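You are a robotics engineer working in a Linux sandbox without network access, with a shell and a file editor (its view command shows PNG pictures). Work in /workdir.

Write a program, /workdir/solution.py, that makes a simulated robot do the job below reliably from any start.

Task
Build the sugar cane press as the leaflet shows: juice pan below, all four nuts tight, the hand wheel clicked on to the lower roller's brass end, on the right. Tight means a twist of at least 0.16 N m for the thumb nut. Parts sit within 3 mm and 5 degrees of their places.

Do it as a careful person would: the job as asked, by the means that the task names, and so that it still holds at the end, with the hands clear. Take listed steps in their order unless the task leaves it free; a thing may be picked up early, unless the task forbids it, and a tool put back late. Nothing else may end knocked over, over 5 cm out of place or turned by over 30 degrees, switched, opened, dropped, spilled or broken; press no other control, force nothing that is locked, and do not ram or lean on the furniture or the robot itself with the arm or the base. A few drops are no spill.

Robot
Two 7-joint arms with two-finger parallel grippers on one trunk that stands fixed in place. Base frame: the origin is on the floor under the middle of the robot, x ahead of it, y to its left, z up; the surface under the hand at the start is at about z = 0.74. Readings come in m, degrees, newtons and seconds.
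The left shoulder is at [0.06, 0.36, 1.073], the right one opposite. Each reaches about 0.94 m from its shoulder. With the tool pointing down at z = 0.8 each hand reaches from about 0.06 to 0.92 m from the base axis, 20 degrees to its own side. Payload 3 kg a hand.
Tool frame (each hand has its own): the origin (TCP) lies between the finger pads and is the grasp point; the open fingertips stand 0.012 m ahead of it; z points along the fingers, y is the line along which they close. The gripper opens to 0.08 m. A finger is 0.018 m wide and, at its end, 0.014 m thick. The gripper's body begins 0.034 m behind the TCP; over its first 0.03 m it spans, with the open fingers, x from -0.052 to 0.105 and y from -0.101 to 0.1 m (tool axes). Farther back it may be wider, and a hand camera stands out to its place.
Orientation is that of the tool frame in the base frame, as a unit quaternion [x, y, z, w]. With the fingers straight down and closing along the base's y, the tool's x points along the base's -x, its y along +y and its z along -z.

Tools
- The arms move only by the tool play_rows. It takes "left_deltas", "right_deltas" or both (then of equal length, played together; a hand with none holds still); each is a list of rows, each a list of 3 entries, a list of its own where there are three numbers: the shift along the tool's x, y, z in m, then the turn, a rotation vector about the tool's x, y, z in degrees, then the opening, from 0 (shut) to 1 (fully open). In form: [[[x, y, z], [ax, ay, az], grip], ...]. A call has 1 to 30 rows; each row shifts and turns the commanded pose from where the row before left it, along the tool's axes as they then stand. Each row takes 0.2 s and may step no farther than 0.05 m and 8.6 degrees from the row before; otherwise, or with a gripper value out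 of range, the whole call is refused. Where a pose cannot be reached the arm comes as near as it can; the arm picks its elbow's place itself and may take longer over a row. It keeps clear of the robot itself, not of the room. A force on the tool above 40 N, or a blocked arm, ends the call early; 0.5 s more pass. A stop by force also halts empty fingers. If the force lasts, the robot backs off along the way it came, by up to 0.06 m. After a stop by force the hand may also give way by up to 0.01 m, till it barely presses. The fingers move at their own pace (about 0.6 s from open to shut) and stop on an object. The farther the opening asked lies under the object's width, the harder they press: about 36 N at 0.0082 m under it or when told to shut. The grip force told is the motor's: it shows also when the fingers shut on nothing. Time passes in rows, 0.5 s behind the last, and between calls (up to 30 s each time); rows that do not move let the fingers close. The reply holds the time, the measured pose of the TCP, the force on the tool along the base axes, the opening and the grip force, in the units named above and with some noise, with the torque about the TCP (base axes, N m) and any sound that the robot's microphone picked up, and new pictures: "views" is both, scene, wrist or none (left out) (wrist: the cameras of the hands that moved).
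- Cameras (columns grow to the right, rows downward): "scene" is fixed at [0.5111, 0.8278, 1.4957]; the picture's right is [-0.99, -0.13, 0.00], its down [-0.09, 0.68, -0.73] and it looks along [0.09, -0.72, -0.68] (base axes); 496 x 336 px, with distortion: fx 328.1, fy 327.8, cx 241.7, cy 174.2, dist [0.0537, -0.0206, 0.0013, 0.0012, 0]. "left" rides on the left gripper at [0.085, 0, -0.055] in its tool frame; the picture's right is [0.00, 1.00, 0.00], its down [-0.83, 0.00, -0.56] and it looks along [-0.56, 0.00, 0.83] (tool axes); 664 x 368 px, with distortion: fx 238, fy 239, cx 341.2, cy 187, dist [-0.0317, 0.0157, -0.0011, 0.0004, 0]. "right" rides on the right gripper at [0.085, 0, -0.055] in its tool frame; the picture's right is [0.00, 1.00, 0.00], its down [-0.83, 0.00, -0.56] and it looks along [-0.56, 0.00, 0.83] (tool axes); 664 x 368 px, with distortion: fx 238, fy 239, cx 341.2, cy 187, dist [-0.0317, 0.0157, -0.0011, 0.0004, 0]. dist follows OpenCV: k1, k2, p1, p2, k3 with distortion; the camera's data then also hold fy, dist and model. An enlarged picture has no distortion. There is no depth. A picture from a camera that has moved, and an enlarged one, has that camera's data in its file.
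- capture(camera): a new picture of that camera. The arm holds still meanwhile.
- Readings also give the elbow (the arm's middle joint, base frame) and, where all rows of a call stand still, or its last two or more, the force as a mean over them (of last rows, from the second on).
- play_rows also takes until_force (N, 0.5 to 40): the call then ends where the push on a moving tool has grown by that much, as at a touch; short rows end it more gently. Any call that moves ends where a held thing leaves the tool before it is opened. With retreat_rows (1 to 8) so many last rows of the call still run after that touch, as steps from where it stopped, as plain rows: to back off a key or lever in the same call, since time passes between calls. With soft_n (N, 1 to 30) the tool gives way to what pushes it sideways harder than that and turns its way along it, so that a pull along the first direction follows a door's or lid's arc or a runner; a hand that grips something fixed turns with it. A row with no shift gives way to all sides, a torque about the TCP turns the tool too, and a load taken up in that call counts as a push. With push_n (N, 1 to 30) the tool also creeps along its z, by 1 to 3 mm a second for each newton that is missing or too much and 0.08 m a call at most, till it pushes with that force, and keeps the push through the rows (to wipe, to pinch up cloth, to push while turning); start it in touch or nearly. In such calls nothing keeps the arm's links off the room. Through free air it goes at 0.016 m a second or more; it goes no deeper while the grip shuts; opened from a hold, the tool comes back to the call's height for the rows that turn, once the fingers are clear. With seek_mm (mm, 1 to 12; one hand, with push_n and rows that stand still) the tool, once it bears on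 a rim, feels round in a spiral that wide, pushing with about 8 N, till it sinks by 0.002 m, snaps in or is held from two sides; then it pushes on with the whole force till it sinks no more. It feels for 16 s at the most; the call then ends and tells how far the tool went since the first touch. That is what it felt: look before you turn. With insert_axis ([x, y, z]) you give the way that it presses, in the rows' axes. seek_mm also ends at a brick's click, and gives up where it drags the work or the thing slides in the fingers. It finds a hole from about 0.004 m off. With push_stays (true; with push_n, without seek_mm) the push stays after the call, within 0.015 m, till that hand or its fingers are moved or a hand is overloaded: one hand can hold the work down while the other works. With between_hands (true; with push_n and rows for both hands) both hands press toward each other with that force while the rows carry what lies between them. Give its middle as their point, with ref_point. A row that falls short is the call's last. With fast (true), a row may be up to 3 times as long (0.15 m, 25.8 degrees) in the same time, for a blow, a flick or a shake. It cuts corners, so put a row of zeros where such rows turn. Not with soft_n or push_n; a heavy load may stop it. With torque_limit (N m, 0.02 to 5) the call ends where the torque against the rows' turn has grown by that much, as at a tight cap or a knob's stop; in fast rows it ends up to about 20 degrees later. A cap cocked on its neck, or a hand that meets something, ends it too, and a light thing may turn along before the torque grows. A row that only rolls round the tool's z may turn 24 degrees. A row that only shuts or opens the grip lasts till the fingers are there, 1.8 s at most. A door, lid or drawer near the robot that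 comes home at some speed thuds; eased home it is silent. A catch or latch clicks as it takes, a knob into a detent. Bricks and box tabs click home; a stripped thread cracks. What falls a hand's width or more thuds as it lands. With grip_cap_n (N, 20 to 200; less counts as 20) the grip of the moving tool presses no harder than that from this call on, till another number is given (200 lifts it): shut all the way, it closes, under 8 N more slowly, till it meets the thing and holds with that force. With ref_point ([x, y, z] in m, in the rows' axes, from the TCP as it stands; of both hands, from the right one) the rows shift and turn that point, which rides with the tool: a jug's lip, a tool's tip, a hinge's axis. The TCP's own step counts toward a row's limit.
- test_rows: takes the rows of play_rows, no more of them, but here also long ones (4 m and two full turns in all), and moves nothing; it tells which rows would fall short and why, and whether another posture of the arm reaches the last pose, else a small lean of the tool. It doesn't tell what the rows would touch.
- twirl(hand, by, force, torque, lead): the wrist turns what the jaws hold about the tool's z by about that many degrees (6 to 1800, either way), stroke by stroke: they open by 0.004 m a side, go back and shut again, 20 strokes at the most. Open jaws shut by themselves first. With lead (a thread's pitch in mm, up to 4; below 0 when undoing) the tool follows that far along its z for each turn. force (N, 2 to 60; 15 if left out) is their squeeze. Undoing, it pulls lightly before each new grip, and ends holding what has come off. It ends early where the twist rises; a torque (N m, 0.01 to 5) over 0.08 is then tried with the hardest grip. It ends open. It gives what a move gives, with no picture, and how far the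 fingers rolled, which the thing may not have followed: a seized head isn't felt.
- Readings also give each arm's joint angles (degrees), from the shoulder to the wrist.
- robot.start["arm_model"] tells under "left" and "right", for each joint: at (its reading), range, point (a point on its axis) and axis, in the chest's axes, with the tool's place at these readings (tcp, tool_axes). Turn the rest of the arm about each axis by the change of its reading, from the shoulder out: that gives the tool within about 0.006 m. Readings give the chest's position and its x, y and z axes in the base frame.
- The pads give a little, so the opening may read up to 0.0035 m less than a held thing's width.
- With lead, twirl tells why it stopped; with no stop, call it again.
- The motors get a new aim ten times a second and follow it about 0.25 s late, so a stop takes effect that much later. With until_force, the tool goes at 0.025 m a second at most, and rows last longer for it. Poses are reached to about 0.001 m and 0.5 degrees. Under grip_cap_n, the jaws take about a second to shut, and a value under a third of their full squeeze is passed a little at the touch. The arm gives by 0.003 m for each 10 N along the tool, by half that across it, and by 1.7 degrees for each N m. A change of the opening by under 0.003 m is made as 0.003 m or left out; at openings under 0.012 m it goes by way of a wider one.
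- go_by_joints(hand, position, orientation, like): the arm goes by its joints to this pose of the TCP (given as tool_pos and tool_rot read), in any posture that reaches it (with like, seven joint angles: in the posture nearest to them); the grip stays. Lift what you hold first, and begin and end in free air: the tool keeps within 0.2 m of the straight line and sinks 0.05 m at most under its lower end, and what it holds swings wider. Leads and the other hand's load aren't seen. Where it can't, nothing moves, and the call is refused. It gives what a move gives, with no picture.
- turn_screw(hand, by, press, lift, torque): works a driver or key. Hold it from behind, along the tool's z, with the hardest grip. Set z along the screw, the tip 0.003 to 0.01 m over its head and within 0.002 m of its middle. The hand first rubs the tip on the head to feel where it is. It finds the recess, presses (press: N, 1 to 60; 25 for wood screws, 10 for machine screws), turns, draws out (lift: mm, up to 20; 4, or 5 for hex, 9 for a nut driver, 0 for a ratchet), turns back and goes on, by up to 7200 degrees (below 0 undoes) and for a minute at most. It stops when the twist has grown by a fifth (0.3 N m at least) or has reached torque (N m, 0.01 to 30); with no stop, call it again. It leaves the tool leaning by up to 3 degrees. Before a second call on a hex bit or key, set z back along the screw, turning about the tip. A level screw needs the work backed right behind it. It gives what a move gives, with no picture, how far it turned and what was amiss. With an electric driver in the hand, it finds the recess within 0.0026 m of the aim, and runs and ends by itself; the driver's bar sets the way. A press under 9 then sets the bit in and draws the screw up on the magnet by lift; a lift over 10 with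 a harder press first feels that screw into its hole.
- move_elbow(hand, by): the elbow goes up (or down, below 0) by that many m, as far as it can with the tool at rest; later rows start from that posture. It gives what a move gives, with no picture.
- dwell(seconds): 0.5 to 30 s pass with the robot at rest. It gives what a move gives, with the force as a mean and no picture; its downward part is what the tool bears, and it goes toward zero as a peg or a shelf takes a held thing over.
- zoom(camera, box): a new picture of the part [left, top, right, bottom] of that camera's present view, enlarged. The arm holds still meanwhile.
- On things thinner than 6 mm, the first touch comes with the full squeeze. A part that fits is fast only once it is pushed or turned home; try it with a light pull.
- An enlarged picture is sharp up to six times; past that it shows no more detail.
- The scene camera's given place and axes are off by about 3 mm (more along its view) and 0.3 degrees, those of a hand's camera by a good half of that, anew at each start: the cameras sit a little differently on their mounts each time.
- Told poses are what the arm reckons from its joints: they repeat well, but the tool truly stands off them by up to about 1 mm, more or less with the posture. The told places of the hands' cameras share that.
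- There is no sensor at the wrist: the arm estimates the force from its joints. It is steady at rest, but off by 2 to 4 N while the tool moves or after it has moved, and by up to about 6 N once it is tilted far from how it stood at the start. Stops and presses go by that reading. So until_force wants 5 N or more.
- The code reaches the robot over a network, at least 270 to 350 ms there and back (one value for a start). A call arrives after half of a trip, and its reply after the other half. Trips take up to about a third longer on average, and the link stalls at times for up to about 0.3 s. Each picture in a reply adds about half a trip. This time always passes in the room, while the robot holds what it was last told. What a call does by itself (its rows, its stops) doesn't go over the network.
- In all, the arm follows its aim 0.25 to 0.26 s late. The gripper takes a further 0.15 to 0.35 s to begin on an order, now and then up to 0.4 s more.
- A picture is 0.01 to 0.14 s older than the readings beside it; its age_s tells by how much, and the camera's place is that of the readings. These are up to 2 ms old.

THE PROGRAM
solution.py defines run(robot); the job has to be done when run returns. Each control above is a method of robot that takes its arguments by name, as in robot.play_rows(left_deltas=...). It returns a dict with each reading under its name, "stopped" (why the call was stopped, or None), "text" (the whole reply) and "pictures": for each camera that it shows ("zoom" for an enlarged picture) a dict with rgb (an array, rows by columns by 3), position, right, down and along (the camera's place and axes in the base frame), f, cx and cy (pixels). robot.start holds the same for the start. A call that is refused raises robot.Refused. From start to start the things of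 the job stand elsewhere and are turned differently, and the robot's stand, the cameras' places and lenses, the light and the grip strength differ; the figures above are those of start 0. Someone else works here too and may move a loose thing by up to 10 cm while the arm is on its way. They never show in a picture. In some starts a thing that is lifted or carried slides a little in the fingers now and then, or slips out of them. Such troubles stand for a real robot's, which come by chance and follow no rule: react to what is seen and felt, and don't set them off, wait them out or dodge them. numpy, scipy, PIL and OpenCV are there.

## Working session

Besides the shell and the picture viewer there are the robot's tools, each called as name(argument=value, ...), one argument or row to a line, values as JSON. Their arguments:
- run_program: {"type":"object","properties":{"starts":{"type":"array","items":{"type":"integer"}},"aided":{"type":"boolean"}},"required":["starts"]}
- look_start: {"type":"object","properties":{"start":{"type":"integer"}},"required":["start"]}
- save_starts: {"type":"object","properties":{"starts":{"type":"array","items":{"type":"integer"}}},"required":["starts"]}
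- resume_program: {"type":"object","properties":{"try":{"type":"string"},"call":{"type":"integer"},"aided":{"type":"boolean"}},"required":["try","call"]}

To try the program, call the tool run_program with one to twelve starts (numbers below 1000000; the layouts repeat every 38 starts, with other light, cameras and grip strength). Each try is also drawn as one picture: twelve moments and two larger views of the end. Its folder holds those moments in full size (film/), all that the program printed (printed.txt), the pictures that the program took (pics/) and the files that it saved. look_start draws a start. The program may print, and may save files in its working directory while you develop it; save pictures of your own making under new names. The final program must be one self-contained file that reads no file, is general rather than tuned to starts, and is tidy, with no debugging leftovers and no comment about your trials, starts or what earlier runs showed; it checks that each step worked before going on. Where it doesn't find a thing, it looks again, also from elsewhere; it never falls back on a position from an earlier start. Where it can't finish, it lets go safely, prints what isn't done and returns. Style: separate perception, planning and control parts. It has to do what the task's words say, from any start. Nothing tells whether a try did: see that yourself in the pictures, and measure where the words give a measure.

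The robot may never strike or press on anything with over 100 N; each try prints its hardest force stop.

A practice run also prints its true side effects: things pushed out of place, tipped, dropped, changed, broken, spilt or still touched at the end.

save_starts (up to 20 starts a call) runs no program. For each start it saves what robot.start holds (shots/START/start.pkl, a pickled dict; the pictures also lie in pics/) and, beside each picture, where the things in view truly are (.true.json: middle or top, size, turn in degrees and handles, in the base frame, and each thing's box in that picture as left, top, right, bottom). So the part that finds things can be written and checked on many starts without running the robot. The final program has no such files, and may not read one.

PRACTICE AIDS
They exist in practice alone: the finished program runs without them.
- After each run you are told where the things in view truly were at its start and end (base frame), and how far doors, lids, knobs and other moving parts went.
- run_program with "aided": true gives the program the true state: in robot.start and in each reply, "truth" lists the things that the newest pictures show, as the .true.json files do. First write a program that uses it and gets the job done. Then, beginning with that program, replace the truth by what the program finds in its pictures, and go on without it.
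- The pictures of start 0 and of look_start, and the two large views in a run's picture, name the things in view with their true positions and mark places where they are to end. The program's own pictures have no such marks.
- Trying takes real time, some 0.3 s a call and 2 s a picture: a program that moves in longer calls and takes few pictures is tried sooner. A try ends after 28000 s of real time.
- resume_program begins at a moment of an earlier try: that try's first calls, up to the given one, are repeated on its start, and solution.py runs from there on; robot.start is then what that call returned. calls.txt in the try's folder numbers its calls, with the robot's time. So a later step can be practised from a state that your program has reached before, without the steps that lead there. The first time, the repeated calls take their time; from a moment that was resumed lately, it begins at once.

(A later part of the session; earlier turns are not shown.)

```bash
cd /workdir && cat src/f_job.py
```

```text
# ============================================================================
# The job
# ============================================================================

ATTEMPTS = 30   # moves and tries that one step may take


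class Hands:
    """The two hands; one has the table while the other waits out of its way."""

    def __init__(self, robot, arms, scene):
        self.both = {side: Hand(robot, side, arm) for side, arm in arms.items()}
        self.scene = scene
        self.busy = None

    def go(self, hand, pose):
        if not hand.travel(pose, self.scene.room()):
            raise Trouble(f"there is no free way for the {hand.side} hand")

    def go_to_any(self, hand, poses):
        """Goes to the first of the poses that is easy to get to; tells whether there was one."""
        arm, room = hand.arm, self.scene.room()
        for pose in poses:
            posture = arm.may_reach(pose) and room.hand_gap(pose, hand.width) > 0.02 and arm.reach_afresh(pose)
            if posture and arm.strain(posture) < 1.2 and room.wrist_gap(posture) > 0.02 and hand.travel(pose, room):
                return True
        return False

    def park(self, hand):
        side = np.sign(hand.arm.shoulder[1])
        self.go(hand, placed(pointing(-side * 45), hand.arm.shoulder + (0.28, side * 0.28, 0.02)))

    def use(self, side):
        hand = self.both[side]
        if self.busy is not hand:
            self.park(next(other for other in self.both.values() if other is not hand))
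            self.busy = hand
        return hand

    def use_near(self, point):
        return self.use(self.busy.side if abs(point[1]) < 0.08 else "left" if point[1] > 0 else "right")


class Scout:
    """Takes the cameras round and keeps the scene up to date."""

    def __init__(self, hands, scene):
        self.hands, self.scene = hands, scene

    # ---- The first look ----

    def find_frame(self):
        for side, x, y in (("left", 0.66, 0.08), ("right", 0.66, -0.10), ("left", 0.55, 0.35), ("right", 0.55, -0.35)):
            hand = self.hands.use(side)
            finds = search(hand.view(), [FRAME]) if self.hands.go_to_any(hand, viewpoints((x, y, TABLE), 0.47)) else []
            if finds:
                pose = max(finds, key=lambda find: find.sureness).pose
                self.scene.frame = pose if pose[0, 0] > 0 else pose @ turn(Z, 180)
                return
        raise Trouble("the press frame is not in sight")

    def calibrate(self, hand):
        """Fits the camera's seat and the frame's pose to close views of the empty frame."""
        frame, views = self.scene.frame, []
        side = np.sign(hand.arm.shoulder[1])
        for headings, tilts, height in (((180, 170 * -side), (38, 25), 0.187),
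                                        ((-90 * side, -120 * side), (5, 20), 0.12),
                                        ((0, 40 * side, -40 * side), (20, 5, -10), 0.12)):
            if self.hands.go_to_any(hand, viewpoints(carry(frame, (0, 0, height)), 0.36 - height, tilts, headings, 4)):
                hand.rest()
                views.append(hand.view(carry(frame, FRAME.corners)))
        result = fit(views, FRAME.solids, frame, (0.004, 0.004, 0, 0, 0, 1), (0.006, 0.003, 0.0015, 0.001),
                     camera_freedom=(0.0015,) * 3 + (0.2,) * 3)
        if result.score < 0.4:
            raise Trouble("the frame does not match its pictures")
        hand.correction = hand.correction @ result.correction
        hand.frame = self.scene.frame = result.pose

    def survey(self):
        scene, views = self.scene, []
        self.find_frame()
        for side in sorted(self.hands.both, key=lambda side: side != self.hands.busy.side):
            hand = self.hands.use(side)
            self.calibrate(hand)
            for x, y in ((0.03, 0.10), (-0.05, 0.33)):
                point = carry(scene.frame, (x, np.sign(hand.arm.shoulder[1]) * y, 0))
                if self.hands.go_to_any(hand, viewpoints(point, 0.41)):
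                    views.append(hand.view())
        if not views:
            raise Trouble("the hands get to no view of the table")
        scene.leaflet = locate_leaflet(views, scene.frame)
        for view in views:
            scene.add([thing for thing in search(self.masked(view), LOOSE_KINDS) if scene.is_on_table(thing.position)])
        scene.note_stands()
        scene.ground, scene.strangers = read_ground(views, scene.frame, scene.outlines())

    def masked(self, view, things=(), margin=0.004):
        """The view with the leaflet's drawings and these things left out."""
        if self.scene.leaflet is not None:
            view.hide(carry(self.scene.leaflet, LEAFLET.corners), 0.004)
        for thing in things:
            for corners, _ in thing.kind.solids:
                view.hide(carry(thing.pose, corners), margin)
        return view

    # ---- Looking again ----

    def close_views(self, thing):
        """Pictures of a part from two sides, as far as a hand gets there."""
        hand, scene, length = self.hands.use_near(thing.position), self.scene, thing.kind.length
        room, across = scene.room(thing), bearing_of(thing.pose[:3, 0]) + 90 * (thing.kind not in (*ROLLERS, WHEEL))
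        headings = sorted(range(-180, 180, 30), key=lambda heading: abs(np.sin(np.radians(heading - across))))
        twins = [other for other in scene.things
                 if other.kind is thing.kind and distance(other.pose, thing.pose) > 0.018]
        for _ in range(2):
            poses = [pose for span in (0.15 + 0.7 * length, 0.29)
                     for pose in viewpoints(thing.position, span, (-12, 8, 28, 45), headings, 6)
                     if room.lets_see(pose, thing)]
            if self.hands.go_to_any(hand, sorted(poses, key=lambda pose: not scene.is_backdrop(pose, thing))):
                around = thing.position + box(*[(-0.8 * length, 0.8 * length)] * 2, (0, 0))
                yield self.masked(hand.view(around), twins, 0)
                headings = [heading for heading in headings if abs(wrap(heading - lean_and_heading(hand.pose)[1])) > 50]

    def examine(self, thing, trust=0.0, level=0.0):
        """Puts in the place of a guess what close looks show there, and gives that or None.

        A level is given for a guess in the press: the height of what the part would lie on.
        """
        scene = self.scene
        scene.things += [thing] * (thing not in scene.things)
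        try:
            views = list(self.close_views(thing))
        finally:
            scene.things.remove(thing)
        found = views and recognise(views, thing.kind, thing.pose, trust, level)
        if not found or not (scene.is_on_table(found.position) or (level and scene.is_in_press(found.position))):
            return None
        scene.add([found])
        return found

    def sees_in_seat(self, kind, seat):
        pose = self.scene.frame @ seat
        hand, room = self.hands.use_near(pose[:3, 3]), self.scene.room()
        headings = (90, 120, 60, 150) if seat[1, 3] < 0 else (-90, -120, -60, -150)   # with the table behind it
        poses = (tool for tool in viewpoints(pose[:3, 3], 0.24, (-12, 8, 28), headings + HEADINGS)
                 if room.lets_see(tool, Thing(kind, pose)))
        return self.hands.go_to_any(hand, poses) and is_present(hand.view(carry(pose, kind.corners)), kind, pose, 0.15)

    def search_press(self, kind):
        """Looks from both ends for a part that fell into the press or on to what is built so far."""
        scene = self.scene
        hand, built = self.hands.use_near(scene.frame[:3, 3]), [thing for thing in scene.things if thing.seated]
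        top = max([PEDESTAL_TOP] + [thing.balls()[:, 2].max() - TABLE for thing in built])
        outline = carry(scene.frame, FRAME.corners)
        for tilts in ((5, 15), (45, 35)):
            if self.hands.go_to_any(hand, viewpoints(scene.frame[:3, 3], 0.40, tilts)):
                view = self.masked(hand.view(outline), [thing for thing in built if thing.kind is kind], 0.002)
                ground = fill(np.zeros_like(view.hidden), view.project(outline)[0]) > view.hidden
                for level in (PLATE_TOP + 0.001, top):
                    finds = rough_finds(view, kind, ground, [moved(rest, Z * level) for rest in kind.rests])
                    finds = [pose for pose in finds if scene.is_in_press(pose[:3, 3])]
                    if any(self.examine(Thing(kind, pose), level=level) for pose in finds[:2]):
                        return

    def lookouts(self, place, headings):
        """Wide views of the table: round one place first, then of all of it."""
        points = [carry(self.scene.frame, (x, side * y, 0))
                  for x, y in ((0.03, 0.10), (-0.05, 0.33), (-0.25, 0.12), (0.02, 0.58)) for side in SIDES]
        points.sort(key=lambda point: (point[1] * place[1] < 0, np.linalg.norm(point - place)))
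        for point in [np.array([*place[:2], TABLE])] + points:
            hand = self.hands.use_near(point)
            if self.hands.go_to_any(hand, viewpoints(point, 0.36, headings=headings)):
                yield hand.view()

    def look_again(self, place, headings):
        """Looks round a place, and on from there till every part is accounted for."""
        scene, tried = self.scene, []
        for view in self.lookouts(place, headings):
            scene.things = [thing for thing in scene.things if thing.seated or not is_gone(view, thing)]
            for kind in scene.missing():
                ground = table_mask(view) * (1 - self.masked(view, scene.things).hidden)
                finds = [Thing(kind, pose) for pose in rough_finds(view, kind, ground, kind.rests)
                         if scene.is_on_table(pose[:3, 3])]
                for find in finds[:3]:
                    if kind in scene.missing() and sum(distance(find.pose, other) < 0.025 for other in tried) < 2:
                        tried.append(find.pose)
                        self.examine(find)
            if not scene.missing():
                return


class Fitter:
    """Carries out the planner's moves and checks each of them."""

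    def __init__(self, hands, scout, scene):
        self.hands, self.scout, self.scene = hands, scout, scene
        self.stance = None     # the one that is being tried
        self.way_back = None   # the pose from which the hand went in, while it is in
        self.doubted = []      # poses at which the hand came for a part and did not see it

    def carry_out(self, move):
        """Makes a move; tells whether it brought a part to its seat."""
        if isinstance(move, Drag):
            self.drag(move)
            return False
        hand = self.take(move)
        if move.to_seat:
            seatings = {PAN: self.seat_pan, NUT: self.seat_nut, WHEEL: self.seat_wheel}
            seatings.get(move.thing.kind, self.seat_by_lowering)(hand, move)
        else:
            self.put_down(hand, move.put)
        return move.to_seat

    def go_in_at(self, hand, stance):
        self.stance = stance
        self.hands.go(hand, stance.outer)
        self.way_back = hand.aim

    def come_out(self, hand, way):
        hand.move(moved(hand.aim, way), stride=0.02 if hand.load else 0.03)
        self.way_back = None

    def back_off(self):
        """Takes the hand out of a trouble, the way it came or else a little upward."""
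        hand, pose, self.way_back = self.hands.busy, self.way_back, None
        if pose is None:
            pose = moved(hand.aim, Z * np.clip(OPEN_AIR - hand.aim[2, 3], 0.001, 0.04))
        hand.feel(pose, 15, 0.01)

    # ---- On the table ----

    def approach(self, thing, stance, opening):
        """Goes over a part and looks from close by; gives the hand and its pose for where the part really lies."""
        hand, scene = self.hands.use(stance.side), self.scene
        hand.opening = opening
        self.go_in_at(hand, stance)
        view = hand.view()
        seen = confirm(view, thing.kind, thing.pose)
        if not seen or distance(seen.pose, thing.pose) > 0.012 or swing(seen.pose, thing.pose) > 6:
            # Where close looks have since found the part in the very same place, it is this view that is poor.
            seen = thing if any(distance(pose, thing.pose) < 0.003 for pose in self.doubted) else None
            self.doubted.append(thing.pose)
        gone = [other for other in scene.loose() if (seen is None if other is thing else is_gone(view, other))]
        if gone:
            scene.things = [other for other in scene.things if other not in gone]
            raise Trouble(f"the {gone[-1].kind.name} is not where it was")
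        tool, thing.pose = seen.pose @ inverse(thing.pose) @ stance.tool, seen.pose
        if scene.room(thing).hand_gap(tool, opening) < WORK_MARGIN / 3:
            raise Trouble(f"there is less room round the {thing.kind.name} than it seemed")
        scene.things.remove(thing)
        return hand, tool

    def take(self, transfer):
        kind, width = transfer.thing.kind, transfer.grip.width
        hand, tool = self.approach(transfer.thing, transfer.take, width + JAW_ROOM)
        hand.move(moved(tool, 0.6 * way_up(kind, tool)))
        if hand.feel(tool):
            raise Trouble(f"the hand touched something on its way to the {kind.name}")
        hand.set_opening(0)
        if abs(hand.width - width) > min(0.004, 0.75 * width):
            hand.set_opening(width + JAW_ROOM)
            raise Trouble(f"the fingers missed the {kind.name}")
        # The fingers centre the part between them; along them and across, it stays where it lay.
        hand.load = Load(kind, moved(transfer.load.pose, (inverse(hand.pose) @ tool)[:3, 3] * (1, 0, 1)), hand.width)
        self.way_back = moved(hand.aim, Z * HOVER)
        self.come_out(hand, Z * HOVER)
        return hand

    def inspect_load(self, hand):
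        """Finds from a picture how the part really lies in the fingers."""
        load = hand.load
        if load.kind not in (PAN, *ROLLERS):   # their polish mirrors too much for that
            pose = hand.pose @ load.pose
            load.pose = inverse(hand.pose) @ fit_in_hand(hand.view(carry(pose, load.kind.corners)), load.kind, pose)

    def tool_for(self, hand, part, stance):
        """The tool pose that puts the held part at a pose, from a fresh look; it has to be near the planned one."""
        self.inspect_load(hand)
        tool = part @ inverse(hand.load.pose)
        if distance(tool, stance.tool) > 0.009 or swing(tool, stance.tool) > 10:
            raise Slip(f"the {hand.load.kind.name} has shifted in the fingers")
        return tool

    def let_go(self, hand, way_out):
        hand.load = None
        hand.set_opening(hand.width + RELEASE_ROOM + 0.001)
        self.come_out(hand, way_out)

    def put_down(self, hand, stance):
        kind = hand.load.kind
        self.go_in_at(hand, stance)
        tool = self.tool_for(hand, stance.part, stance)
        hand.move(moved(tool, Z * 0.03))
        hand.feel(moved(tool, -Z * 0.006), stride=0.003)
        self.let_go(hand, way_up(kind, tool))
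        self.scout.examine(Thing(kind, settled(kind, stance.part)), trust=0.4)

    def drag(self, drag):
        thing, scene, motion = drag.thing, self.scene, drag.motion
        if HANDLING[thing.kind].tippy:
            motion = blend(np.eye(4), motion, min(STROKE / distance(np.eye(4), motion), 1))
        hand, tool = self.approach(thing, drag.press, drag.opening)
        hand.move(moved(tool, Z * 0.025))
        if thing.kind is WHEEL:
            hand.feel(tool)
            hand.set_opening(0)
            if abs(thing.pose[2, 1]) < 0.5:
                scene.stands[WHEEL], scene.holder_turned = motion @ scene.stands[WHEEL], True
        else:
            hand.feel(moved(tool, -Z * 0.007), stride=0.003)
            if distance(hand.pose, tool) > 0.0045:
                raise Trouble(f"the fingertip missed the {thing.kind.name}")
            hand.nudge(Z * (hand.pose[2, 3] - 0.003 - hand.aim[2, 3]))
        self.way_back = motion @ self.way_back
        hand.move(motion @ hand.aim, stride=0.008)
        hand.set_opening(drag.opening)
        self.come_out(hand, Z * HOVER)
        found = self.scout.examine(Thing(thing.kind, motion @ thing.pose), trust=0.4)
        if found and distance(found.pose, thing.pose) < 0.3 * distance(motion @ thing.pose, thing.pose) - 0.0001:
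            raise Trouble(f"the {thing.kind.name} did not follow the hand")

    # ---- In the press ----

    def tries(self, hand, transfer, offsets):
        """Brings the part before its seat and gives, from a fresh look for each try, the tool pose that seats it.

        The hand draws back between the tries. They end early where the part has caught hold.
        """
        name = hand.load.kind.name
        self.go_in_at(hand, transfer.put)
        for offset in offsets:
            tool = moved(self.tool_for(hand, self.seat_for(hand, transfer), transfer.put), offset)
            hand.move(moved(tool, HANDLING[hand.load.kind].entry))
            self.way_back = hand.aim
            yield tool
            if hand.feel(self.way_back, 15, 0.01):
                return
        raise Trouble(f"the {name} does not go to its seat")

    def seat_for(self, hand, transfer):
        """The part's seat as this hand sees the frame."""
        return hand.frame @ inverse(self.scene.frame) @ transfer.put.part

    def check_seat(self, hand, transfer):
        """Takes a picture of the seat and notes the part there, if it shows."""
        kind, seat = transfer.thing.kind, self.seat_for(hand, transfer)
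        view = hand.view(carry(seat, kind.corners))
        if not is_present(view, kind, seat):
            raise Trouble(f"the {kind.name} did not stay in its seat")
        self.scene.things.append(Thing(kind, transfer.put.part, seated=True))

    def lower(self, hand, transfer, gate, offsets):
        """Lowers the part to its seat. Where it lands on the gate, that high over the seat, it tries beside."""
        short = transfer.put.short
        for tool in self.tries(hand, transfer, offsets):
            hand.move(moved(tool, Z * (gate + 0.007)))
            hand.feel(moved(tool, Z * (short or -0.006)))
            if hand.pose[2, 3] - tool[2, 3] < (short + gate) / 2:
                break

    def seat_by_lowering(self, hand, transfer):
        entry = HANDLING[hand.load.kind].entry
        if hand.load.kind in BEARINGS:
            self.lower(hand, transfer, entry[2] - 0.018, [0.0009 * way for way in (0 * X, 0 * X, X, -X, Y, -Y)])
        else:
            self.lower(hand, transfer, ROLLER_RADIUS, [Y * across for across in both_ways(0, 0.002, 0.004)])
        self.let_go(hand, entry - Z * transfer.put.short)
        self.check_seat(hand, transfer)

    def seat_pan(self, hand, transfer):
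        """Nothing guides the pan closely, so it is taken again and shifted till a picture shows it in its place."""
        entry, seat = HANDLING[PAN].entry, self.seat_for(hand, transfer)
        self.lower(hand, transfer, PEDESTAL_TOP - PLATE_TOP, [Y * across for across in both_ways(0, 0.002, 0.004)])
        for shifts_left in (3, 2, 1, 0):
            tool = hand.aim
            self.let_go(hand, entry)
            seen = fit_pan(hand.view(carry(seat, PAN.corners)), seat, hand.frame)
            if distance(seen, seat) < (0.0015 if shifts_left else 0.003) and swing(seen, seat) < 3:
                break
            if not shifts_left:
                raise Trouble("the juice pan does not get to its place")
            self.way_back = hand.aim
            hand.move(moved(tool, Z * 0.03))
            hand.feel(tool)
            hand.set_opening(0)
            lifted = moved(hand.aim, Z * 0.002)
            hand.move(lifted, seat @ inverse(seen) @ lifted)
            hand.feel(moved(hand.aim, -Z * 0.014), stride=0.003)
        self.check_seat(hand, transfer)

    def seat_nut(self, hand, transfer):
        """Sets the nut on its stud, where it sinks a little before the thread begins, and runs it down tight."""
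        for tool in self.tries(hand, transfer, [0 * X] * 3):
            on_tip = moved(tool, Z * (STUD_TOP - CLAMP_TOP))
            hand.move(moved(on_tip, Z * 0.007))
            hand.feel(moved(on_tip, -Z * 0.011), stride=0.002)
            if on_tip[2, 3] - hand.pose[2, 3] < 0.003:
                hand.seek(-Z, 0.004)
            if 0.003 < on_tip[2, 3] - hand.pose[2, 3] < 0.009:
                break
        self.tighten(hand, transfer, hand.pose @ hand.load.pose @ transfer.grip.pose)

    def tighten(self, hand, transfer, start):
        """Runs the nut down its stud. The tool creeps off as it turns, so it is set back over the stud now and then."""
        hand.load, run = None, max(start[2, 3] - transfer.put.tool[2, 3], 0)
        for turns in np.arange(0, 13, 1.5):
            roll = turn(Z, bearing_of((inverse(start) @ hand.pose)[:3, 0]))
            centred = moved(start @ roll, -Z * min(turns * NUT_PITCH / 1000, run))
            if distance(centred, hand.pose) > 0.0018 or swing(centred, hand.pose) > 1.5:
                hand.set_opening(transfer.grip.width + JAW_ROOM)
                hand.move(centred)
            stopped = hand.twirl(by=540, force=15, torque=0.22, lead=NUT_PITCH)
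            if "torque" in stopped or hand.width < EMPTY:
                break
        if "torque" not in stopped:
            hand.set_opening(0)
            hand.load = replace(transfer.load, width=hand.width) if hand.width > EMPTY else None
            raise Trouble("the thumb nut does not come tight")
        hand.twirl(by=20, force=15, torque=0.3, lead=NUT_PITCH)
        self.come_out(hand, Z * 0.045)
        self.check_seat(hand, transfer)

    def finds_in_seat(self, transfer):
        """Feels for a roller or a nut in its seat and tells whether it is there; a nut is then tightened."""
        hand, start = self.hands.use(transfer.put.side), moved(transfer.put.tool, Z * 0.004)
        hand.opening = transfer.grip.width + JAW_ROOM
        self.go_in_at(hand, transfer.put)
        if not hand.feel(start):
            hand.set_opening(0)
        is_there = abs(hand.width - transfer.grip.width) < 0.004
        if is_there and transfer.thing.kind is NUT:
            self.tighten(hand, transfer, start)
        else:
            self.let_go(hand, (self.way_back - hand.aim)[:3, 3])
            self.scene.things += [Thing(transfer.thing.kind, transfer.put.part, seated=True)] * int(is_there)
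        return is_there

    def seat_wheel(self, hand, transfer):
        """Slides the wheel on, pushes till it clicks and tries it with a pull.

        The roller has some play along its axis; it is left in the middle of that.
        """
        for tool in self.tries(hand, transfer, [0.0015 * way for way in (0 * X, Z, -Z, X, -X)]):
            before_tip = moved(tool, Y * (SHOULDER - BRASS_END - 0.007))
            hand.move(before_tip)
            idle = hand.force[1]
            hand.feel(moved(tool, Y * 0.004), stride=0.003)
            if hand.pose[1, 3] > tool[1, 3] - 0.008:
                break
            hand.move(before_tip, stride=0.005)
        for _ in range(3):
            far, near = self.push_till_click(hand, idle), self.pull_lightly(hand, idle)
            if near > far - 0.012:
                break
        else:
            raise Trouble("the hand wheel does not click on")
        for _ in range(20):
            if hand.pose[1, 3] > (near + far) / 2 - 0.0007:
                break
            hand.nudge(Y * (0.002 if hand.force[1] > idle + 2 else 0.001))
        self.let_go(hand, way_up(WHEEL, tool))
        self.check_seat(hand, transfer)

    @staticmethod
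    def push_till_click(hand, idle):
        """Pushes harder and harder to the left; tells how far the tool got."""
        hand.sounds = ""
        for _ in range(25):
            if "snap" in hand.sounds or np.linalg.norm(hand.force) > 36:
                break
            hand.nudge(Y * (0.003 if idle - hand.force[1] < 15 else 0.0015))
        far = hand.pose[1, 3]
        hand.nudge(Y * (far - hand.aim[1, 3]))
        return far

    @staticmethod
    def pull_lightly(hand, idle):
        """Pulls to the right till something holds, or past all play; tells how far the tool got."""
        start = hand.pose[1, 3]
        for _ in range(15):
            if hand.force[1] - idle > 9 or hand.pose[1, 3] < start - 0.014:
                break
            hand.nudge(Y * -0.002)
        return hand.pose[1, 3]


class Job:
    """Goes through the leaflet's steps and deals with what goes wrong."""

    def __init__(self, robot):
        chest = shift(*robot.start["chest position"])
        chest[:3, :3] = np.array(robot.start["chest axes"]).T
        arms = {side: Arm(model, chest) for side, model in robot.start["arm_model"].items()}
        self.scene = Scene()
        self.planner = Planner(arms, self.scene)
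        self.hands = Hands(robot, arms, self.scene)
        self.scout = Scout(self.hands, self.scene)
        self.fitter = Fitter(self.hands, self.scout, self.scene)
        self.trouble_spot = None   # where something went wrong, till it has been looked at

    def attempt(self, action, *arguments):
        """What the action gives, or None where it ran into trouble."""
        fitter = self.fitter
        fitter.stance = None
        try:
            return action(*arguments)
        except Trouble as trouble:
            print(f"Trouble: {trouble}.")
            if fitter.stance and not isinstance(trouble, Slip):
                self.planner.failed.append(fitter.stance)
        if self.hands.busy:
            self.trouble_spot = self.hands.busy.pose[:3, 3]
            with contextlib.suppress(Trouble):
                fitter.back_off()
        return None

    def survey(self):
        self.scout.survey()
        self.trouble_spot = self.scene.frame[:3, 3] if self.scene.missing() else None
        return True

    def unload(self):
        """Sets down what the hand still holds after a trouble."""
        hand = self.hands.busy
        if hand.load:
            stance = next(self.planner.set_downs(hand.side, hand.load, hand.pose[:3, 3]), None)
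            if stance is None:
                raise Trouble(f"there is no place for the {hand.load.kind.name}")
            self.fitter.put_down(hand, stance)

    def adopt(self, kind, seat):
        """Accepts a lost part that turns out to be in its seat. Nothing holds the pan to its own, so it never is."""
        if kind is PAN or not self.scout.sees_in_seat(kind, seat):
            return False
        if kind in (*ROLLERS, NUT):
            transfer = self.planner.seat_visit(kind, seat)
            return transfer is not None and self.fitter.finds_in_seat(transfer)
        self.scene.things.append(Thing(kind, self.scene.frame @ seat, seated=True))
        return True

    def recover(self, kind, seat):
        """Looks round, from several sides while a part is lost; tells whether it has turned up in its seat."""
        spot = self.hands.busy.pose[:3, 3] if self.trouble_spot is None else self.trouble_spot
        over_seat = np.linalg.norm((spot - carry(self.scene.frame, seat[:3, 3]))[:2]) < 0.1
        self.trouble_spot = None
        for headings in (HEADINGS, HEADINGS[::-1], HEADINGS[5:]):
            self.scout.look_again(spot, headings)
            if kind in self.scene.missing():
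                if over_seat and self.adopt(kind, seat):
                    return True
                self.scout.search_press(kind)
            if not self.scene.missing():
                break
        return False

    def advance(self, kind, seat):
        """Makes the next move of a step. True: the part is in its seat; False: there is no way to get it there."""
        self.unload()
        if (self.trouble_spot is not None or not self.scene.loose(kind)) and self.recover(kind, seat):
            return True
        move = self.planner.next_move(kind, seat, self.hands.busy.side)
        if move is None:
            self.planner.forget()
            for thing in self.scene.loose(kind):
                self.scout.examine(thing)
            move = self.planner.next_move(kind, seat, self.hands.busy.side)
        if move is None:
            return False
        if self.fitter.carry_out(move):
            return True
        if isinstance(move, Transfer):
            self.planner.visited.append(move.put.part)
        return None

    def insist(self, attempts, action, *arguments):
        """Repeats an action till it says yes or no."""
        outcomes = (self.attempt(action, *arguments) for _ in range(attempts))
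        return next((outcome for outcome in outcomes if outcome is not None), False)

    def withdraw(self):
        """Leaves the table with empty hands; a part that has no place is lowered till it rests."""
        hand = self.hands.busy
        if hand and hand.load:
            self.attempt(self.unload)
        if hand and hand.load:
            hand.feel(placed(hand.aim, (*hand.aim[:2, 3], TABLE)))
            self.fitter.let_go(hand, Z * HOVER)
        if hand:
            self.hands.park(self.hands.busy)
        return True


def run(robot):
    job = Job(robot)
    steps = [(kind, seat) for kind, handling in HANDLING.items() for seat in handling.seats]
    if job.insist(3, job.survey):
        while steps and job.insist(ATTEMPTS, job.advance, *steps[0]):
            steps.pop(0)
            job.planner.forget()
    job.insist(3, job.withdraw)
    print("Not fitted: " + ", ".join(kind.name for kind, _ in steps) if steps else "The press is built.")
```

```bash
cd /workdir && cat src/d_planning.py | head -420
```

```text
# ============================================================================
# Planning
# ============================================================================

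TRAVEL_MARGIN = 0.010   # room kept round the hand on its way
WORK_MARGIN = 0.003     # room kept round it where it takes or seats a part
WRIST_BEND = 14         # a straighter wrist than this swings about
GOOD_ENOUGH = 1.5       # the cost of a transfer that leaves nothing to wish for
HOVER = 0.075           # height from which a part is looked at and taken
STROKE = 0.010          # how far a part that tips easily is dragged in one go


def pointing(heading, tilt=0.0):
    """The tool pointing down. At heading 180 its camera is on the far side, and a tilt leans it back."""
    return turn(Z, heading) @ turn(Y, tilt + 180)


def lean_and_heading(pose):
    """Splits an orientation into a lean from straight down (a rotation vector) and a heading."""
    axis = np.cross(-Z, pose[:3, 2])
    lean = axis / (np.linalg.norm(axis) + 1e-12) * angle_between(-Z, pose[:3, 2])
    return lean, bearing_of(-(turn(lean, -1) @ pose)[:3, 0])


def glide(start, end, stride=0.04, sweep=8.0):
    """Poses along the straight line from start to end, two to a stride; start is left out."""
    (first_lean, first_heading), (last_lean, last_heading) = lean_and_heading(start), lean_and_heading(end)
    spin = wrap(last_heading - first_heading)
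    count = 2 * int(1 + max(distance(start, end) / stride,
                            np.hypot(spin, np.linalg.norm(last_lean - first_lean)) / sweep))
    return [placed(turn(first_lean + (last_lean - first_lean) * part) @ pointing(first_heading + spin * part),
                   start[:3, 3] + (end[:3, 3] - start[:3, 3]) * part) for part in np.arange(1, count + 1) / count]


# ---- The arms ------------------------------------------------------------------

@dataclass
class Posture:
    joints: np.ndarray
    tool: np.ndarray
    points: np.ndarray   # a point on each joint's axis
    axes: np.ndarray


class Arm:
    """The joint model of one arm, kept clear of its limits and of a straight elbow."""

    def __init__(self, model, chest):
        self.home = np.array(model["at"])
        self.low, self.high = (np.array(model["range"]) + (8, -8)).T
        self.low[3] = 42
        self.points = carry(chest, model["point"])
        self.axes = np.array(model["axis"]) @ chest[:3, :3].T
        self.tool = shift(*model["tcp"])
        self.tool[:3, :3] = Rotation.from_matrix(np.array(model["tool_axes"]).T).as_matrix()
        self.tool = chest @ self.tool
        self.shoulder = self.points[0]

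    def posture(self, joints):
        rotation, offset, points, axes = np.eye(3), np.zeros(3), [], []
        for point, axis, angle in zip(self.points, self.axes, np.radians(joints - self.home)):
            points.append(rotation @ point + offset)
            axes.append(rotation @ axis)
            rotation = rotation @ cv2.Rodrigues(axis * angle)[0]
            offset = points[-1] - rotation @ point
        tool = shift(*offset)
        tool[:3, :3] = rotation
        return Posture(joints, tool @ self.tool, np.array(points), np.array(axes))

    def reach(self, pose, joints, rounds=8):
        """The posture near these joints that puts the tool at the pose, or None."""
        for _ in range(rounds):
            posture = self.posture(joints)
            miss = np.concatenate([pose[:3, 3] - posture.tool[:3, 3],
                                   0.3 * cv2.Rodrigues(pose[:3, :3] @ posture.tool[:3, :3].T)[0][:, 0]])
            if np.linalg.norm(miss) < 0.0006:
                return posture if np.all((joints > self.low) & (joints < self.high)) else None
            effect = np.vstack([np.cross(posture.axes, posture.tool[:3, 3] - posture.points).T, 0.3 * posture.axes.T])
            step = np.degrees(effect.T @ np.linalg.solve(effect @ effect.T + 2e-5 * np.eye(6), miss))
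            joints = joints + step * min(1.0, 15 / np.abs(step).max())
            joints[3] = max(joints[3], self.low[3] - 5)
        return None

    def may_reach(self, pose):
        """A quick test of whether the wrist would lie within the arm's length."""
        return np.linalg.norm(carry(pose, (0, 0, -FLANGE)) - self.shoulder) < 0.81

    def reach_afresh(self, pose):
        """The same from an easy posture turned toward the pose; for a leaning tool, also with the forearm rolled."""
        found, toward, sense = [], bearing_of(pose[:3, 3] - self.shoulder), self.axes[0, 2]
        for swivel, roll, bend in ((0, 0, 65), (20, -100, 40), (-20, 100, 40)):
            joints = np.array([(toward - swivel) * sense, 20, swivel * sense, 105, roll * sense, bend, -45])
            easy = self.posture(joints)
            across = (inverse(easy.tool) @ pose)[:2, :2]
            spin = np.degrees(np.arctan2(across[1, 0] - across[0, 1], across[0, 0] + across[1, 1]))
            joints[6] = np.clip(joints[6] + spin * np.sign(easy.axes[6] @ easy.tool[:3, 2]), self.low[6], self.high[6])
            found += filter(None, [self.reach(pose, joints, rounds=25)])
            if angle_between(-Z, pose[:3, 2]) < 28 or (found and found[-1].joints[5] > 20):
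                break
        return min(found, key=self.strain, default=None)

    def strain(self, posture):
        """Grows as the posture nears a joint's limit or the wrist lies straight."""
        slack = np.minimum(posture.joints - self.low, self.high - posture.joints)
        return float(np.sum(np.clip(1 - slack / 25, 0, 1)) + np.clip(1 - posture.joints[5] / 25, 0, 1.5))


# ---- What is in the way --------------------------------------------------------

def box_gap(balls, limits):
    """The least distance from the balls to any of the boxes; below zero, how deep they reach in."""
    limits = np.asarray(limits)
    beyond = np.maximum(limits[..., 0] - balls[:, None, :3], balls[:, None, :3] - limits[..., 1])
    gaps = np.sqrt((np.maximum(beyond, 0) ** 2).sum(axis=2)) + np.minimum(beyond.max(axis=2), 0)
    return (gaps.min(axis=1) - balls[:, 3]).min(initial=1.0)


def rod_gap(balls, start, end, radius):
    line, offsets = np.subtract(end, start), balls[:, :3] - start
    along = np.clip(offsets @ line / (line @ line), 0, 1)
    return (np.linalg.norm(offsets - along[:, None] * line, axis=1) - balls[:, 3]).min(initial=1.0) - radius


@functools.lru_cache(maxsize=64)
def hand_shape(opening):
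    """The boxes round the hand, and the corners of those round its body and round its fingers."""
    fingers = finger_boxes(opening)
    body, tips = (np.vstack([box(*limits) for limits in boxes]) for boxes in (HAND_BOXES, fingers))
    camera = np.vstack([box(*((at - radius, at + radius) for at in end))
                        for *ends, radius in HAND_RODS[:1] for end in ends])
    return np.array(HAND_BOXES + fingers), np.vstack([body, camera]), tips


@dataclass
class Load:
    """A part in the fingers."""
    kind: Kind
    pose: np.ndarray   # in tool axes
    width: float       # of what the fingers close on


class Room:
    """Measures the gaps between a hand and the things, the table and the wall."""

    def __init__(self, balls, wall):
        self.balls, self.wall = balls, wall
        self.tree = cKDTree(balls[:, :3])

    def near(self, pose, centre, radius):
        """The balls round a point, in the axes of the pose."""
        return carry_balls(inverse(pose), self.balls[self.tree.query_ball_point(carry(pose, centre), radius)])

    def hand_gap(self, tool, opening):
        """The least gap round the hand; gaps over 0.03 are not told apart."""
        boxes, body, tips = hand_shape(opening)
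        balls = self.near(tool, (0, 0, -0.11), 0.20)
        balls = balls[(balls[:, 2] < 0.045) & (np.abs(balls[:, 0] - 0.03) < 0.115) & (np.abs(balls[:, 1]) < 0.135)]
        body, tips = carry(tool, body), carry(tool, tips)
        gap = min(0.03, body[:, 2].min() - TABLE, (tips[:, 2].min() - TABLE) * 2.5, self.wall - body[:, 0].max())
        if len(balls) == 0:
            return gap
        return min(gap, box_gap(balls, boxes), *(rod_gap(balls, *limits) for limits in HAND_RODS))

    def wrist_gap(self, posture):
        elbow, wrist, flange = posture.points[3], posture.points[4], carry(posture.tool, (0, 0, -FLANGE))
        motor = 0.045 * posture.axes[5]
        rods = (wrist, flange, 0.056), (wrist - motor, wrist + motor, 0.056), (wrist, elbow, 0.075)
        balls = self.near(np.eye(4), wrist, 0.3)
        return min(*(rod_gap(balls, *limits) for limits in rods), wrist[2] - 0.08 - TABLE, self.wall - wrist[0] - 0.07)

    def part_gap(self, kind, pose):
        """The gap round the box that encloses a part; the table is left out."""
        centres, radii = kind.balls[:, :3], kind.balls[:, 3:]
        limits = np.column_stack([(centres - radii).min(axis=0), (centres + radii).max(axis=0)])
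        return box_gap(self.near(pose, (0, 0, 0), np.abs(limits).max() * 1.5 + 0.03), [limits])

    def elbow_room(self, thing):
        """How far the nearest other thing is from the air just over a part."""
        return self.tree.query((*thing.position[:2], TABLE + 0.06))[0]

    def lets_see(self, tool, thing):
        """Whether nothing stands between the hand's camera and a part."""
        eye = (tool @ CAMERA)[:3, 3]
        line = (eye - thing.position) / np.linalg.norm(eye - thing.position)
        return rod_gap(self.balls, eye, thing.position + line * (0.6 * thing.kind.length + 0.015), 0.012) > 0

    def load_gap(self, tool, load):
        pose = tool @ load.pose
        balls = carry_balls(pose, load.kind.balls)
        return min(self.part_gap(load.kind, pose), (balls[:, 2] - balls[:, 3]).min() - TABLE)


def follow(arm, room, joints, poses, opening, margin, load, least_bend):
    """The last posture of a way through the poses, or None where one is blocked or out of reach."""
    for pose in poses[::-1]:
        if room.hand_gap(pose, opening) < margin or (load and room.load_gap(pose, load) < margin):
            return None
    posture = None
    for pose in poses:
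        posture = arm.reach(pose, joints)
        if (posture is None or np.abs(posture.joints - joints).max() > 20 or posture.joints[5] < least_bend
                or room.wrist_gap(posture) < margin):
            return None
        joints = posture.joints
    return posture


def routes(arm, room, joints, start, end, opening, load=None):
    """Free ways from start to end, the low and direct ones first, each as (poses, last posture).

    A way may rise first, may bow toward the shoulder and may stand the tool upright in its middle.
    """
    gap = min(min(room.hand_gap(pose, opening), room.load_gap(pose, load) if load else 1.0) for pose in (start, end))
    margin = min(TRAVEL_MARGIN, gap - 0.3 * abs(gap))
    goal = arm.reach_afresh(end)
    if goal is None:
        return
    (first_lean, first_heading), (last_lean, last_heading) = lean_and_heading(start), lean_and_heading(end)
    spin = wrap(last_heading - first_heading)
    if abs(joints[6] + spin * np.sign(goal.axes[6, 2]) - goal.joints[6]) > 180:
        spin -= 360 * np.sign(spin)
    least_bend = min(WRIST_BEND, joints[5] - 3, goal.joints[5] - 3)
    rises = [0.0] + list(np.arange(max(start[2, 3], end[2, 3]), TABLE + 0.42, 0.035))
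    for height, bow, kept in itertools.product(rises, (0, 0.07, 0.16), (1, 0.5, 0)):
        first, last = (moved(pose, Z * max(height - pose[2, 3], 0)) for pose in (start, end))
        corners = [start, first, last, end]
        for part in (2 / 3, 1 / 3):
            place = first[:3, 3] + (last - first)[:3, 3] * part
            inward = (arm.shoulder - place) * (1, 1, 0)
            lean = turn(first_lean + (last_lean - first_lean) * part, kept)
            corners.insert(2, placed(lean @ pointing(first_heading + spin * part),
                                     place + inward / np.linalg.norm(inward) * bow))
        legs = [glide(a, b) for a, b in zip(corners, corners[1:])]
        rise, sink = (leg + leg[-1:] * 2 if distance(a, b) else []
                      for leg, a, b in ((legs[0], start, first), (legs[4], last, end)))
        poses = rise + legs[1] + legs[2] + legs[3] + [last] * 2 * bool(sink) + sink[:-2]
        posture = follow(arm, room, joints, poses, opening, margin, load, least_bend)
        if posture is not None:
            yield poses, posture


def ways_home(arm, room, posture, opening, load):
    """Free ways from a posture to the open air before the shoulder, with no spin of the tool."""
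    home = placed(pointing(lean_and_heading(posture.tool)[1]), arm.shoulder + (0.42, 0, 0.02))
    return routes(arm, room, posture.joints, posture.tool, home, opening, load)


HEADINGS = (180, 150, -150, 120, -120, 90, -90, 45, -45, 0)


def viewpoints(point, span, tilts=(24, 10, 38, 0), headings=HEADINGS, above=10):
    """Tool poses from which the camera sees a point from that far, so many degrees above the picture's middle."""
    for tilt, heading in itertools.product(tilts, headings):
        tool = pointing(heading, tilt)
        camera = tool @ CAMERA @ turn(X, above)
        yield placed(tool, point - span * camera[:3, 2] - camera[:3, 3])


# ---- Ways to hold a part, and its places in the press --------------------------

@dataclass
class Grip:
    pose: np.ndarray     # of the tool, in the part's axes
    width: float         # of what the fingers close on
    awkwardness: float
    seats: bool = True   # whether it is good for seating, or only for moving the part about
    hangs: bool = False  # whether the part has to hang straight down from it


@dataclass
class Handling:
    grips: list
    symmetries: list     # turns of the part that change nothing
    seats: list          # its places, in the frame's axes
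    entry: np.ndarray    # from a seat to where the part is lined up with it
    lays: list           # poses in which it is set down to be taken again
    halfway: list = ()   # the same for a part that is being turned over
    touches: list = ()   # points over which a fingertip can drag it
    tippy: bool = False  # whether it tips when the fingertip gets near its edge
    short: float = 0.0   # how far before its seat the hand may let go

    def __post_init__(self):
        self.grips.sort(key=lambda grip: grip.awkwardness)


def both_ways(*sizes):
    return sorted({sign * size for size in sizes for sign in SIDES}, key=abs)


def bearing_handling(kind, level, depth, short):
    """Fingers on the long faces. Where the studs keep the hand out, the bearing slides the last bit down them.

    No grip lies on the middle of the notch, where a pad can wedge. A toppled bearing is stood on its end first.
    """
    height = np.ptp(kind.corners[:, 2])
    grips = [Grip(shift(along, 0, height / 2 - depth) @ pointing(180, tilt), 0.020,
                  abs(tilt) / 60 + abs(along) * 12 + 0.4 * (tilt < 0),
                  seats=tilt > -15)   # the camera has to see the holes
             for along in both_ways(0.007, 0.020, 0.034) for tilt in both_ways(0, 12, 25, 40, 55)]
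    grips += [Grip(turn(X, roll) @ shift(-0.034 * np.sign(tilt), 0, up) @ pointing(180, tilt),
                   width, 1 + abs(tilt - 45) / 60, False)
              for roll, up, width in ((90, 0.0075, height), (-90, 0.0075, height), (180, height / 2 - depth, 0.020))
              for tilt in (45, 30, -28)]
    return Handling(grips, [UPRIGHT, turn(Z, 180)], [shift(0, side * STUD_Y, level + height / 2) for side in SIDES],
                    entry=Z * (STUD_TOP - level + 0.018), lays=kind.rests[:1],
                    halfway=resting(kind.solids, ON_END, turn(Y, -90)),
                    touches=[X * along for along in both_ways(0.019, 0.033)], short=short)


def roller_handling(kind, level, ends):
    grips = [Grip(shift(0, -side * along, height) @ pointing(side * 90, tilt), 2 * ROLLER_RADIUS,
                  abs(tilt) / 30 + along * 40 + height * 100)
             for along in (0.003, 0.02) for height in (0.002, 0.007, 0.011)
             for side in SIDES for tilt in both_ways(0, 18)]
    symmetries = [turn(Z, end) @ turn(Y, roll) for end in ends for roll in both_ways(0, 6, 12, 20, 27, 35)]
    return Handling(grips, symmetries, [shift(z=level)], entry=Z * (STUD_TOP - level + 0.034), lays=kind.rests[1:])


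def pan_handling():
    """A pinch on an end wall or on a side wall."""
    pinch = PAN_HEIGHT / 2 - 0.008
    grips = [Grip(shift(0.001 - PAN_X, along, pinch) @ pointing(side * 90, tilt),
                  0.002, abs(tilt) / 60 + abs(along) * 10)
             for side in SIDES for along in both_ways(0, 0.024) for tilt in both_ways(0, 15, 30)]
    grips += [Grip(shift(along, side * (PAN_Y - 0.001), pinch) @ pointing(180, tilt), 0.002, 0.5 + abs(tilt) / 60)
              for side in SIDES for along in both_ways(0, 0.058) for tilt in both_ways(0, 20, 40)]
    return Handling(grips, [UPRIGHT, turn(Z, 180)], [shift(z=PLATE_TOP + PAN_HEIGHT / 2)],
                    entry=Z * 0.19, lays=PAN.rests)


def nut_handling():
    """Fingers on the head. A nut that lies on its head is turned in two steps, each let go a little before its end."""
    width = 2 * NUT_RADIUS
    grips = [Grip(shift(z=0.006 + min(abs(tilt), 10) * 0.0004) @ pointing(0, tilt),
                  width, abs(tilt) / 3, seats=abs(tilt) <= 10)
             for tilt in both_ways(0, 5, 10, 22)]
    grips += [Grip(face @ shift(0.0045 * np.sign(tilt), 0, 0.009) @ pointing(0, tilt), width, 8, False)
              for face, tilts in ((UPRIGHT, (46, -44, 63)), (UPSIDE_DOWN, (46, -27))) for tilt in tilts]
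    seats = [shift(end * STUD_X, side * STUD_Y, CLAMP_TOP + NUT_HEIGHT / 2) for end in SIDES[::-1] for side in SIDES]
    return Handling(grips, [turn(Z, angle) for angle in range(0, 360, 15)], seats,
                    entry=Z * (STUD_TOP - CLAMP_TOP + 0.022),
                    lays=resting(NUT.solids, *(turn(Y, lean) for lean in both_ways(0, 9, 17))),
                    halfway=resting(NUT.solids, *(turn(Y, side * lean) for side in SIDES for lean in (98, 107))),
                    touches=[0 * X], tippy=True)


def wheel_handling():
    """The wheel is heavy, so the fingers hold its hub, their leading corners between the spokes.

    It can also hang from the top of its rim, to be turned round in its holder.
    """
    grips = [Grip(face @ shift(y=-0.0025) @ pointing(side * 90, -side * tilt) @ shift(side * 0.009, 0, -0.012),
                  2 * HUB_RADIUS, abs(tilt - 42) / 40 + 0.5 * (side > 0), seats=face is UPRIGHT)
             for face in (UPRIGHT, turn(Z, 180)) for side in SIDES for tilt in (30, 40, 52, 64)]
    grips += [Grip(shift(z=RIM + 0.002) @ pointing(heading, tilt), 2 * RIM_TUBE, 1 + abs(tilt) / 30, False, True)
              for heading in (0, 180) for tilt in both_ways(0, 20)]
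    return Handling(grips, [turn(Y, angle) for angle in range(0, 360, 60)],
                    [shift(0, -SHOULDER - HUB_FACE, LOWER_AXIS)],
                    entry=Z * 0.02 - Y * 0.034, lays=WHEEL.rests[1:2])


HANDLING = {
    PAN: pan_handling(),
    BOTTOM: bearing_handling(BOTTOM, PEDESTAL_TOP, 0.0045, 0.064),
    DRIVE_ROLLER: roller_handling(DRIVE_ROLLER, LOWER_AXIS, (0,)),
    SPACER: bearing_handling(SPACER, LOWER_AXIS, 0.006, 0.020),
    PLAIN_ROLLER: roller_handling(PLAIN_ROLLER, UPPER_AXIS, (0, 180)),
    CLAMP: bearing_handling(CLAMP, UPPER_AXIS, 0.004, 0.012),
    NUT: nut_handling(),
    WHEEL: wheel_handling(),
}
JAW_ROOM, RELEASE_ROOM = 0.012, 0.006


def settled(kind, pose):
    """The rest into which a part falls from a pose that is near to one."""
    def likeness(rest, symmetry):
        return (rest @ symmetry)[2, :3] @ pose[2, :3] - abs(TABLE + rest[2, 3] - pose[2, 3])

    rest, symmetry = max(itertools.product(kind.rests, HANDLING[kind].symmetries), key=lambda pair: likeness(*pair))
    heading = pose @ inverse(rest @ symmetry)
    return shift(*pose[:2, 3], TABLE) @ turn(Z, bearing_of(heading[:3, 0])) @ rest


def way_up(kind, tool):
    """From a grip on a part to where the hand waits over it; over the wheel, it has to back out from under the rim."""
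    back = tool[:3, 2] * (-1, -1, 0)
    return Z * 0.066 + 0.05 * back / (np.linalg.norm(back) + 1e-9) if kind is WHEEL else Z * HOVER


# ---- Choosing what to do --------------------------------------------------------

class Scene:
    """What is known of the table."""

    def __init__(self):
        self.frame = None
        self.leaflet = None
        self.things = []
        self.stands = {}                   # poses of the wheel in its holder and of the rollers in their rest
        self.holder_turned = False
        self.strangers = np.zeros((0, 4))  # balls round things that have no part in the job
        self.ground = np.zeros((0, 3))     # middles of patches of the table top

    def loose(self, kind=None):
        return [thing for thing in self.things if not thing.seated and kind in (None, thing.kind)]

    def outlines(self, *without):
        """A group of balls for each known thing."""
        fixed = [carry_balls(pose, kind.balls)
                 for kind, pose in ((FRAME, self.frame), (LEAFLET, self.leaflet)) if pose is not None]
        stands = [carry_balls(pose, STANDS[kind]) for kind, pose in self.stands.items()]
        return fixed + stands + [thing.balls() for thing in self.things if thing not in without]

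    def room(self, *without):
        wall = np.inf if self.leaflet is None else self.leaflet[0, 3] + 0.19
        return Room(np.vstack([self.strangers] + self.outlines(*without)), wall)
```

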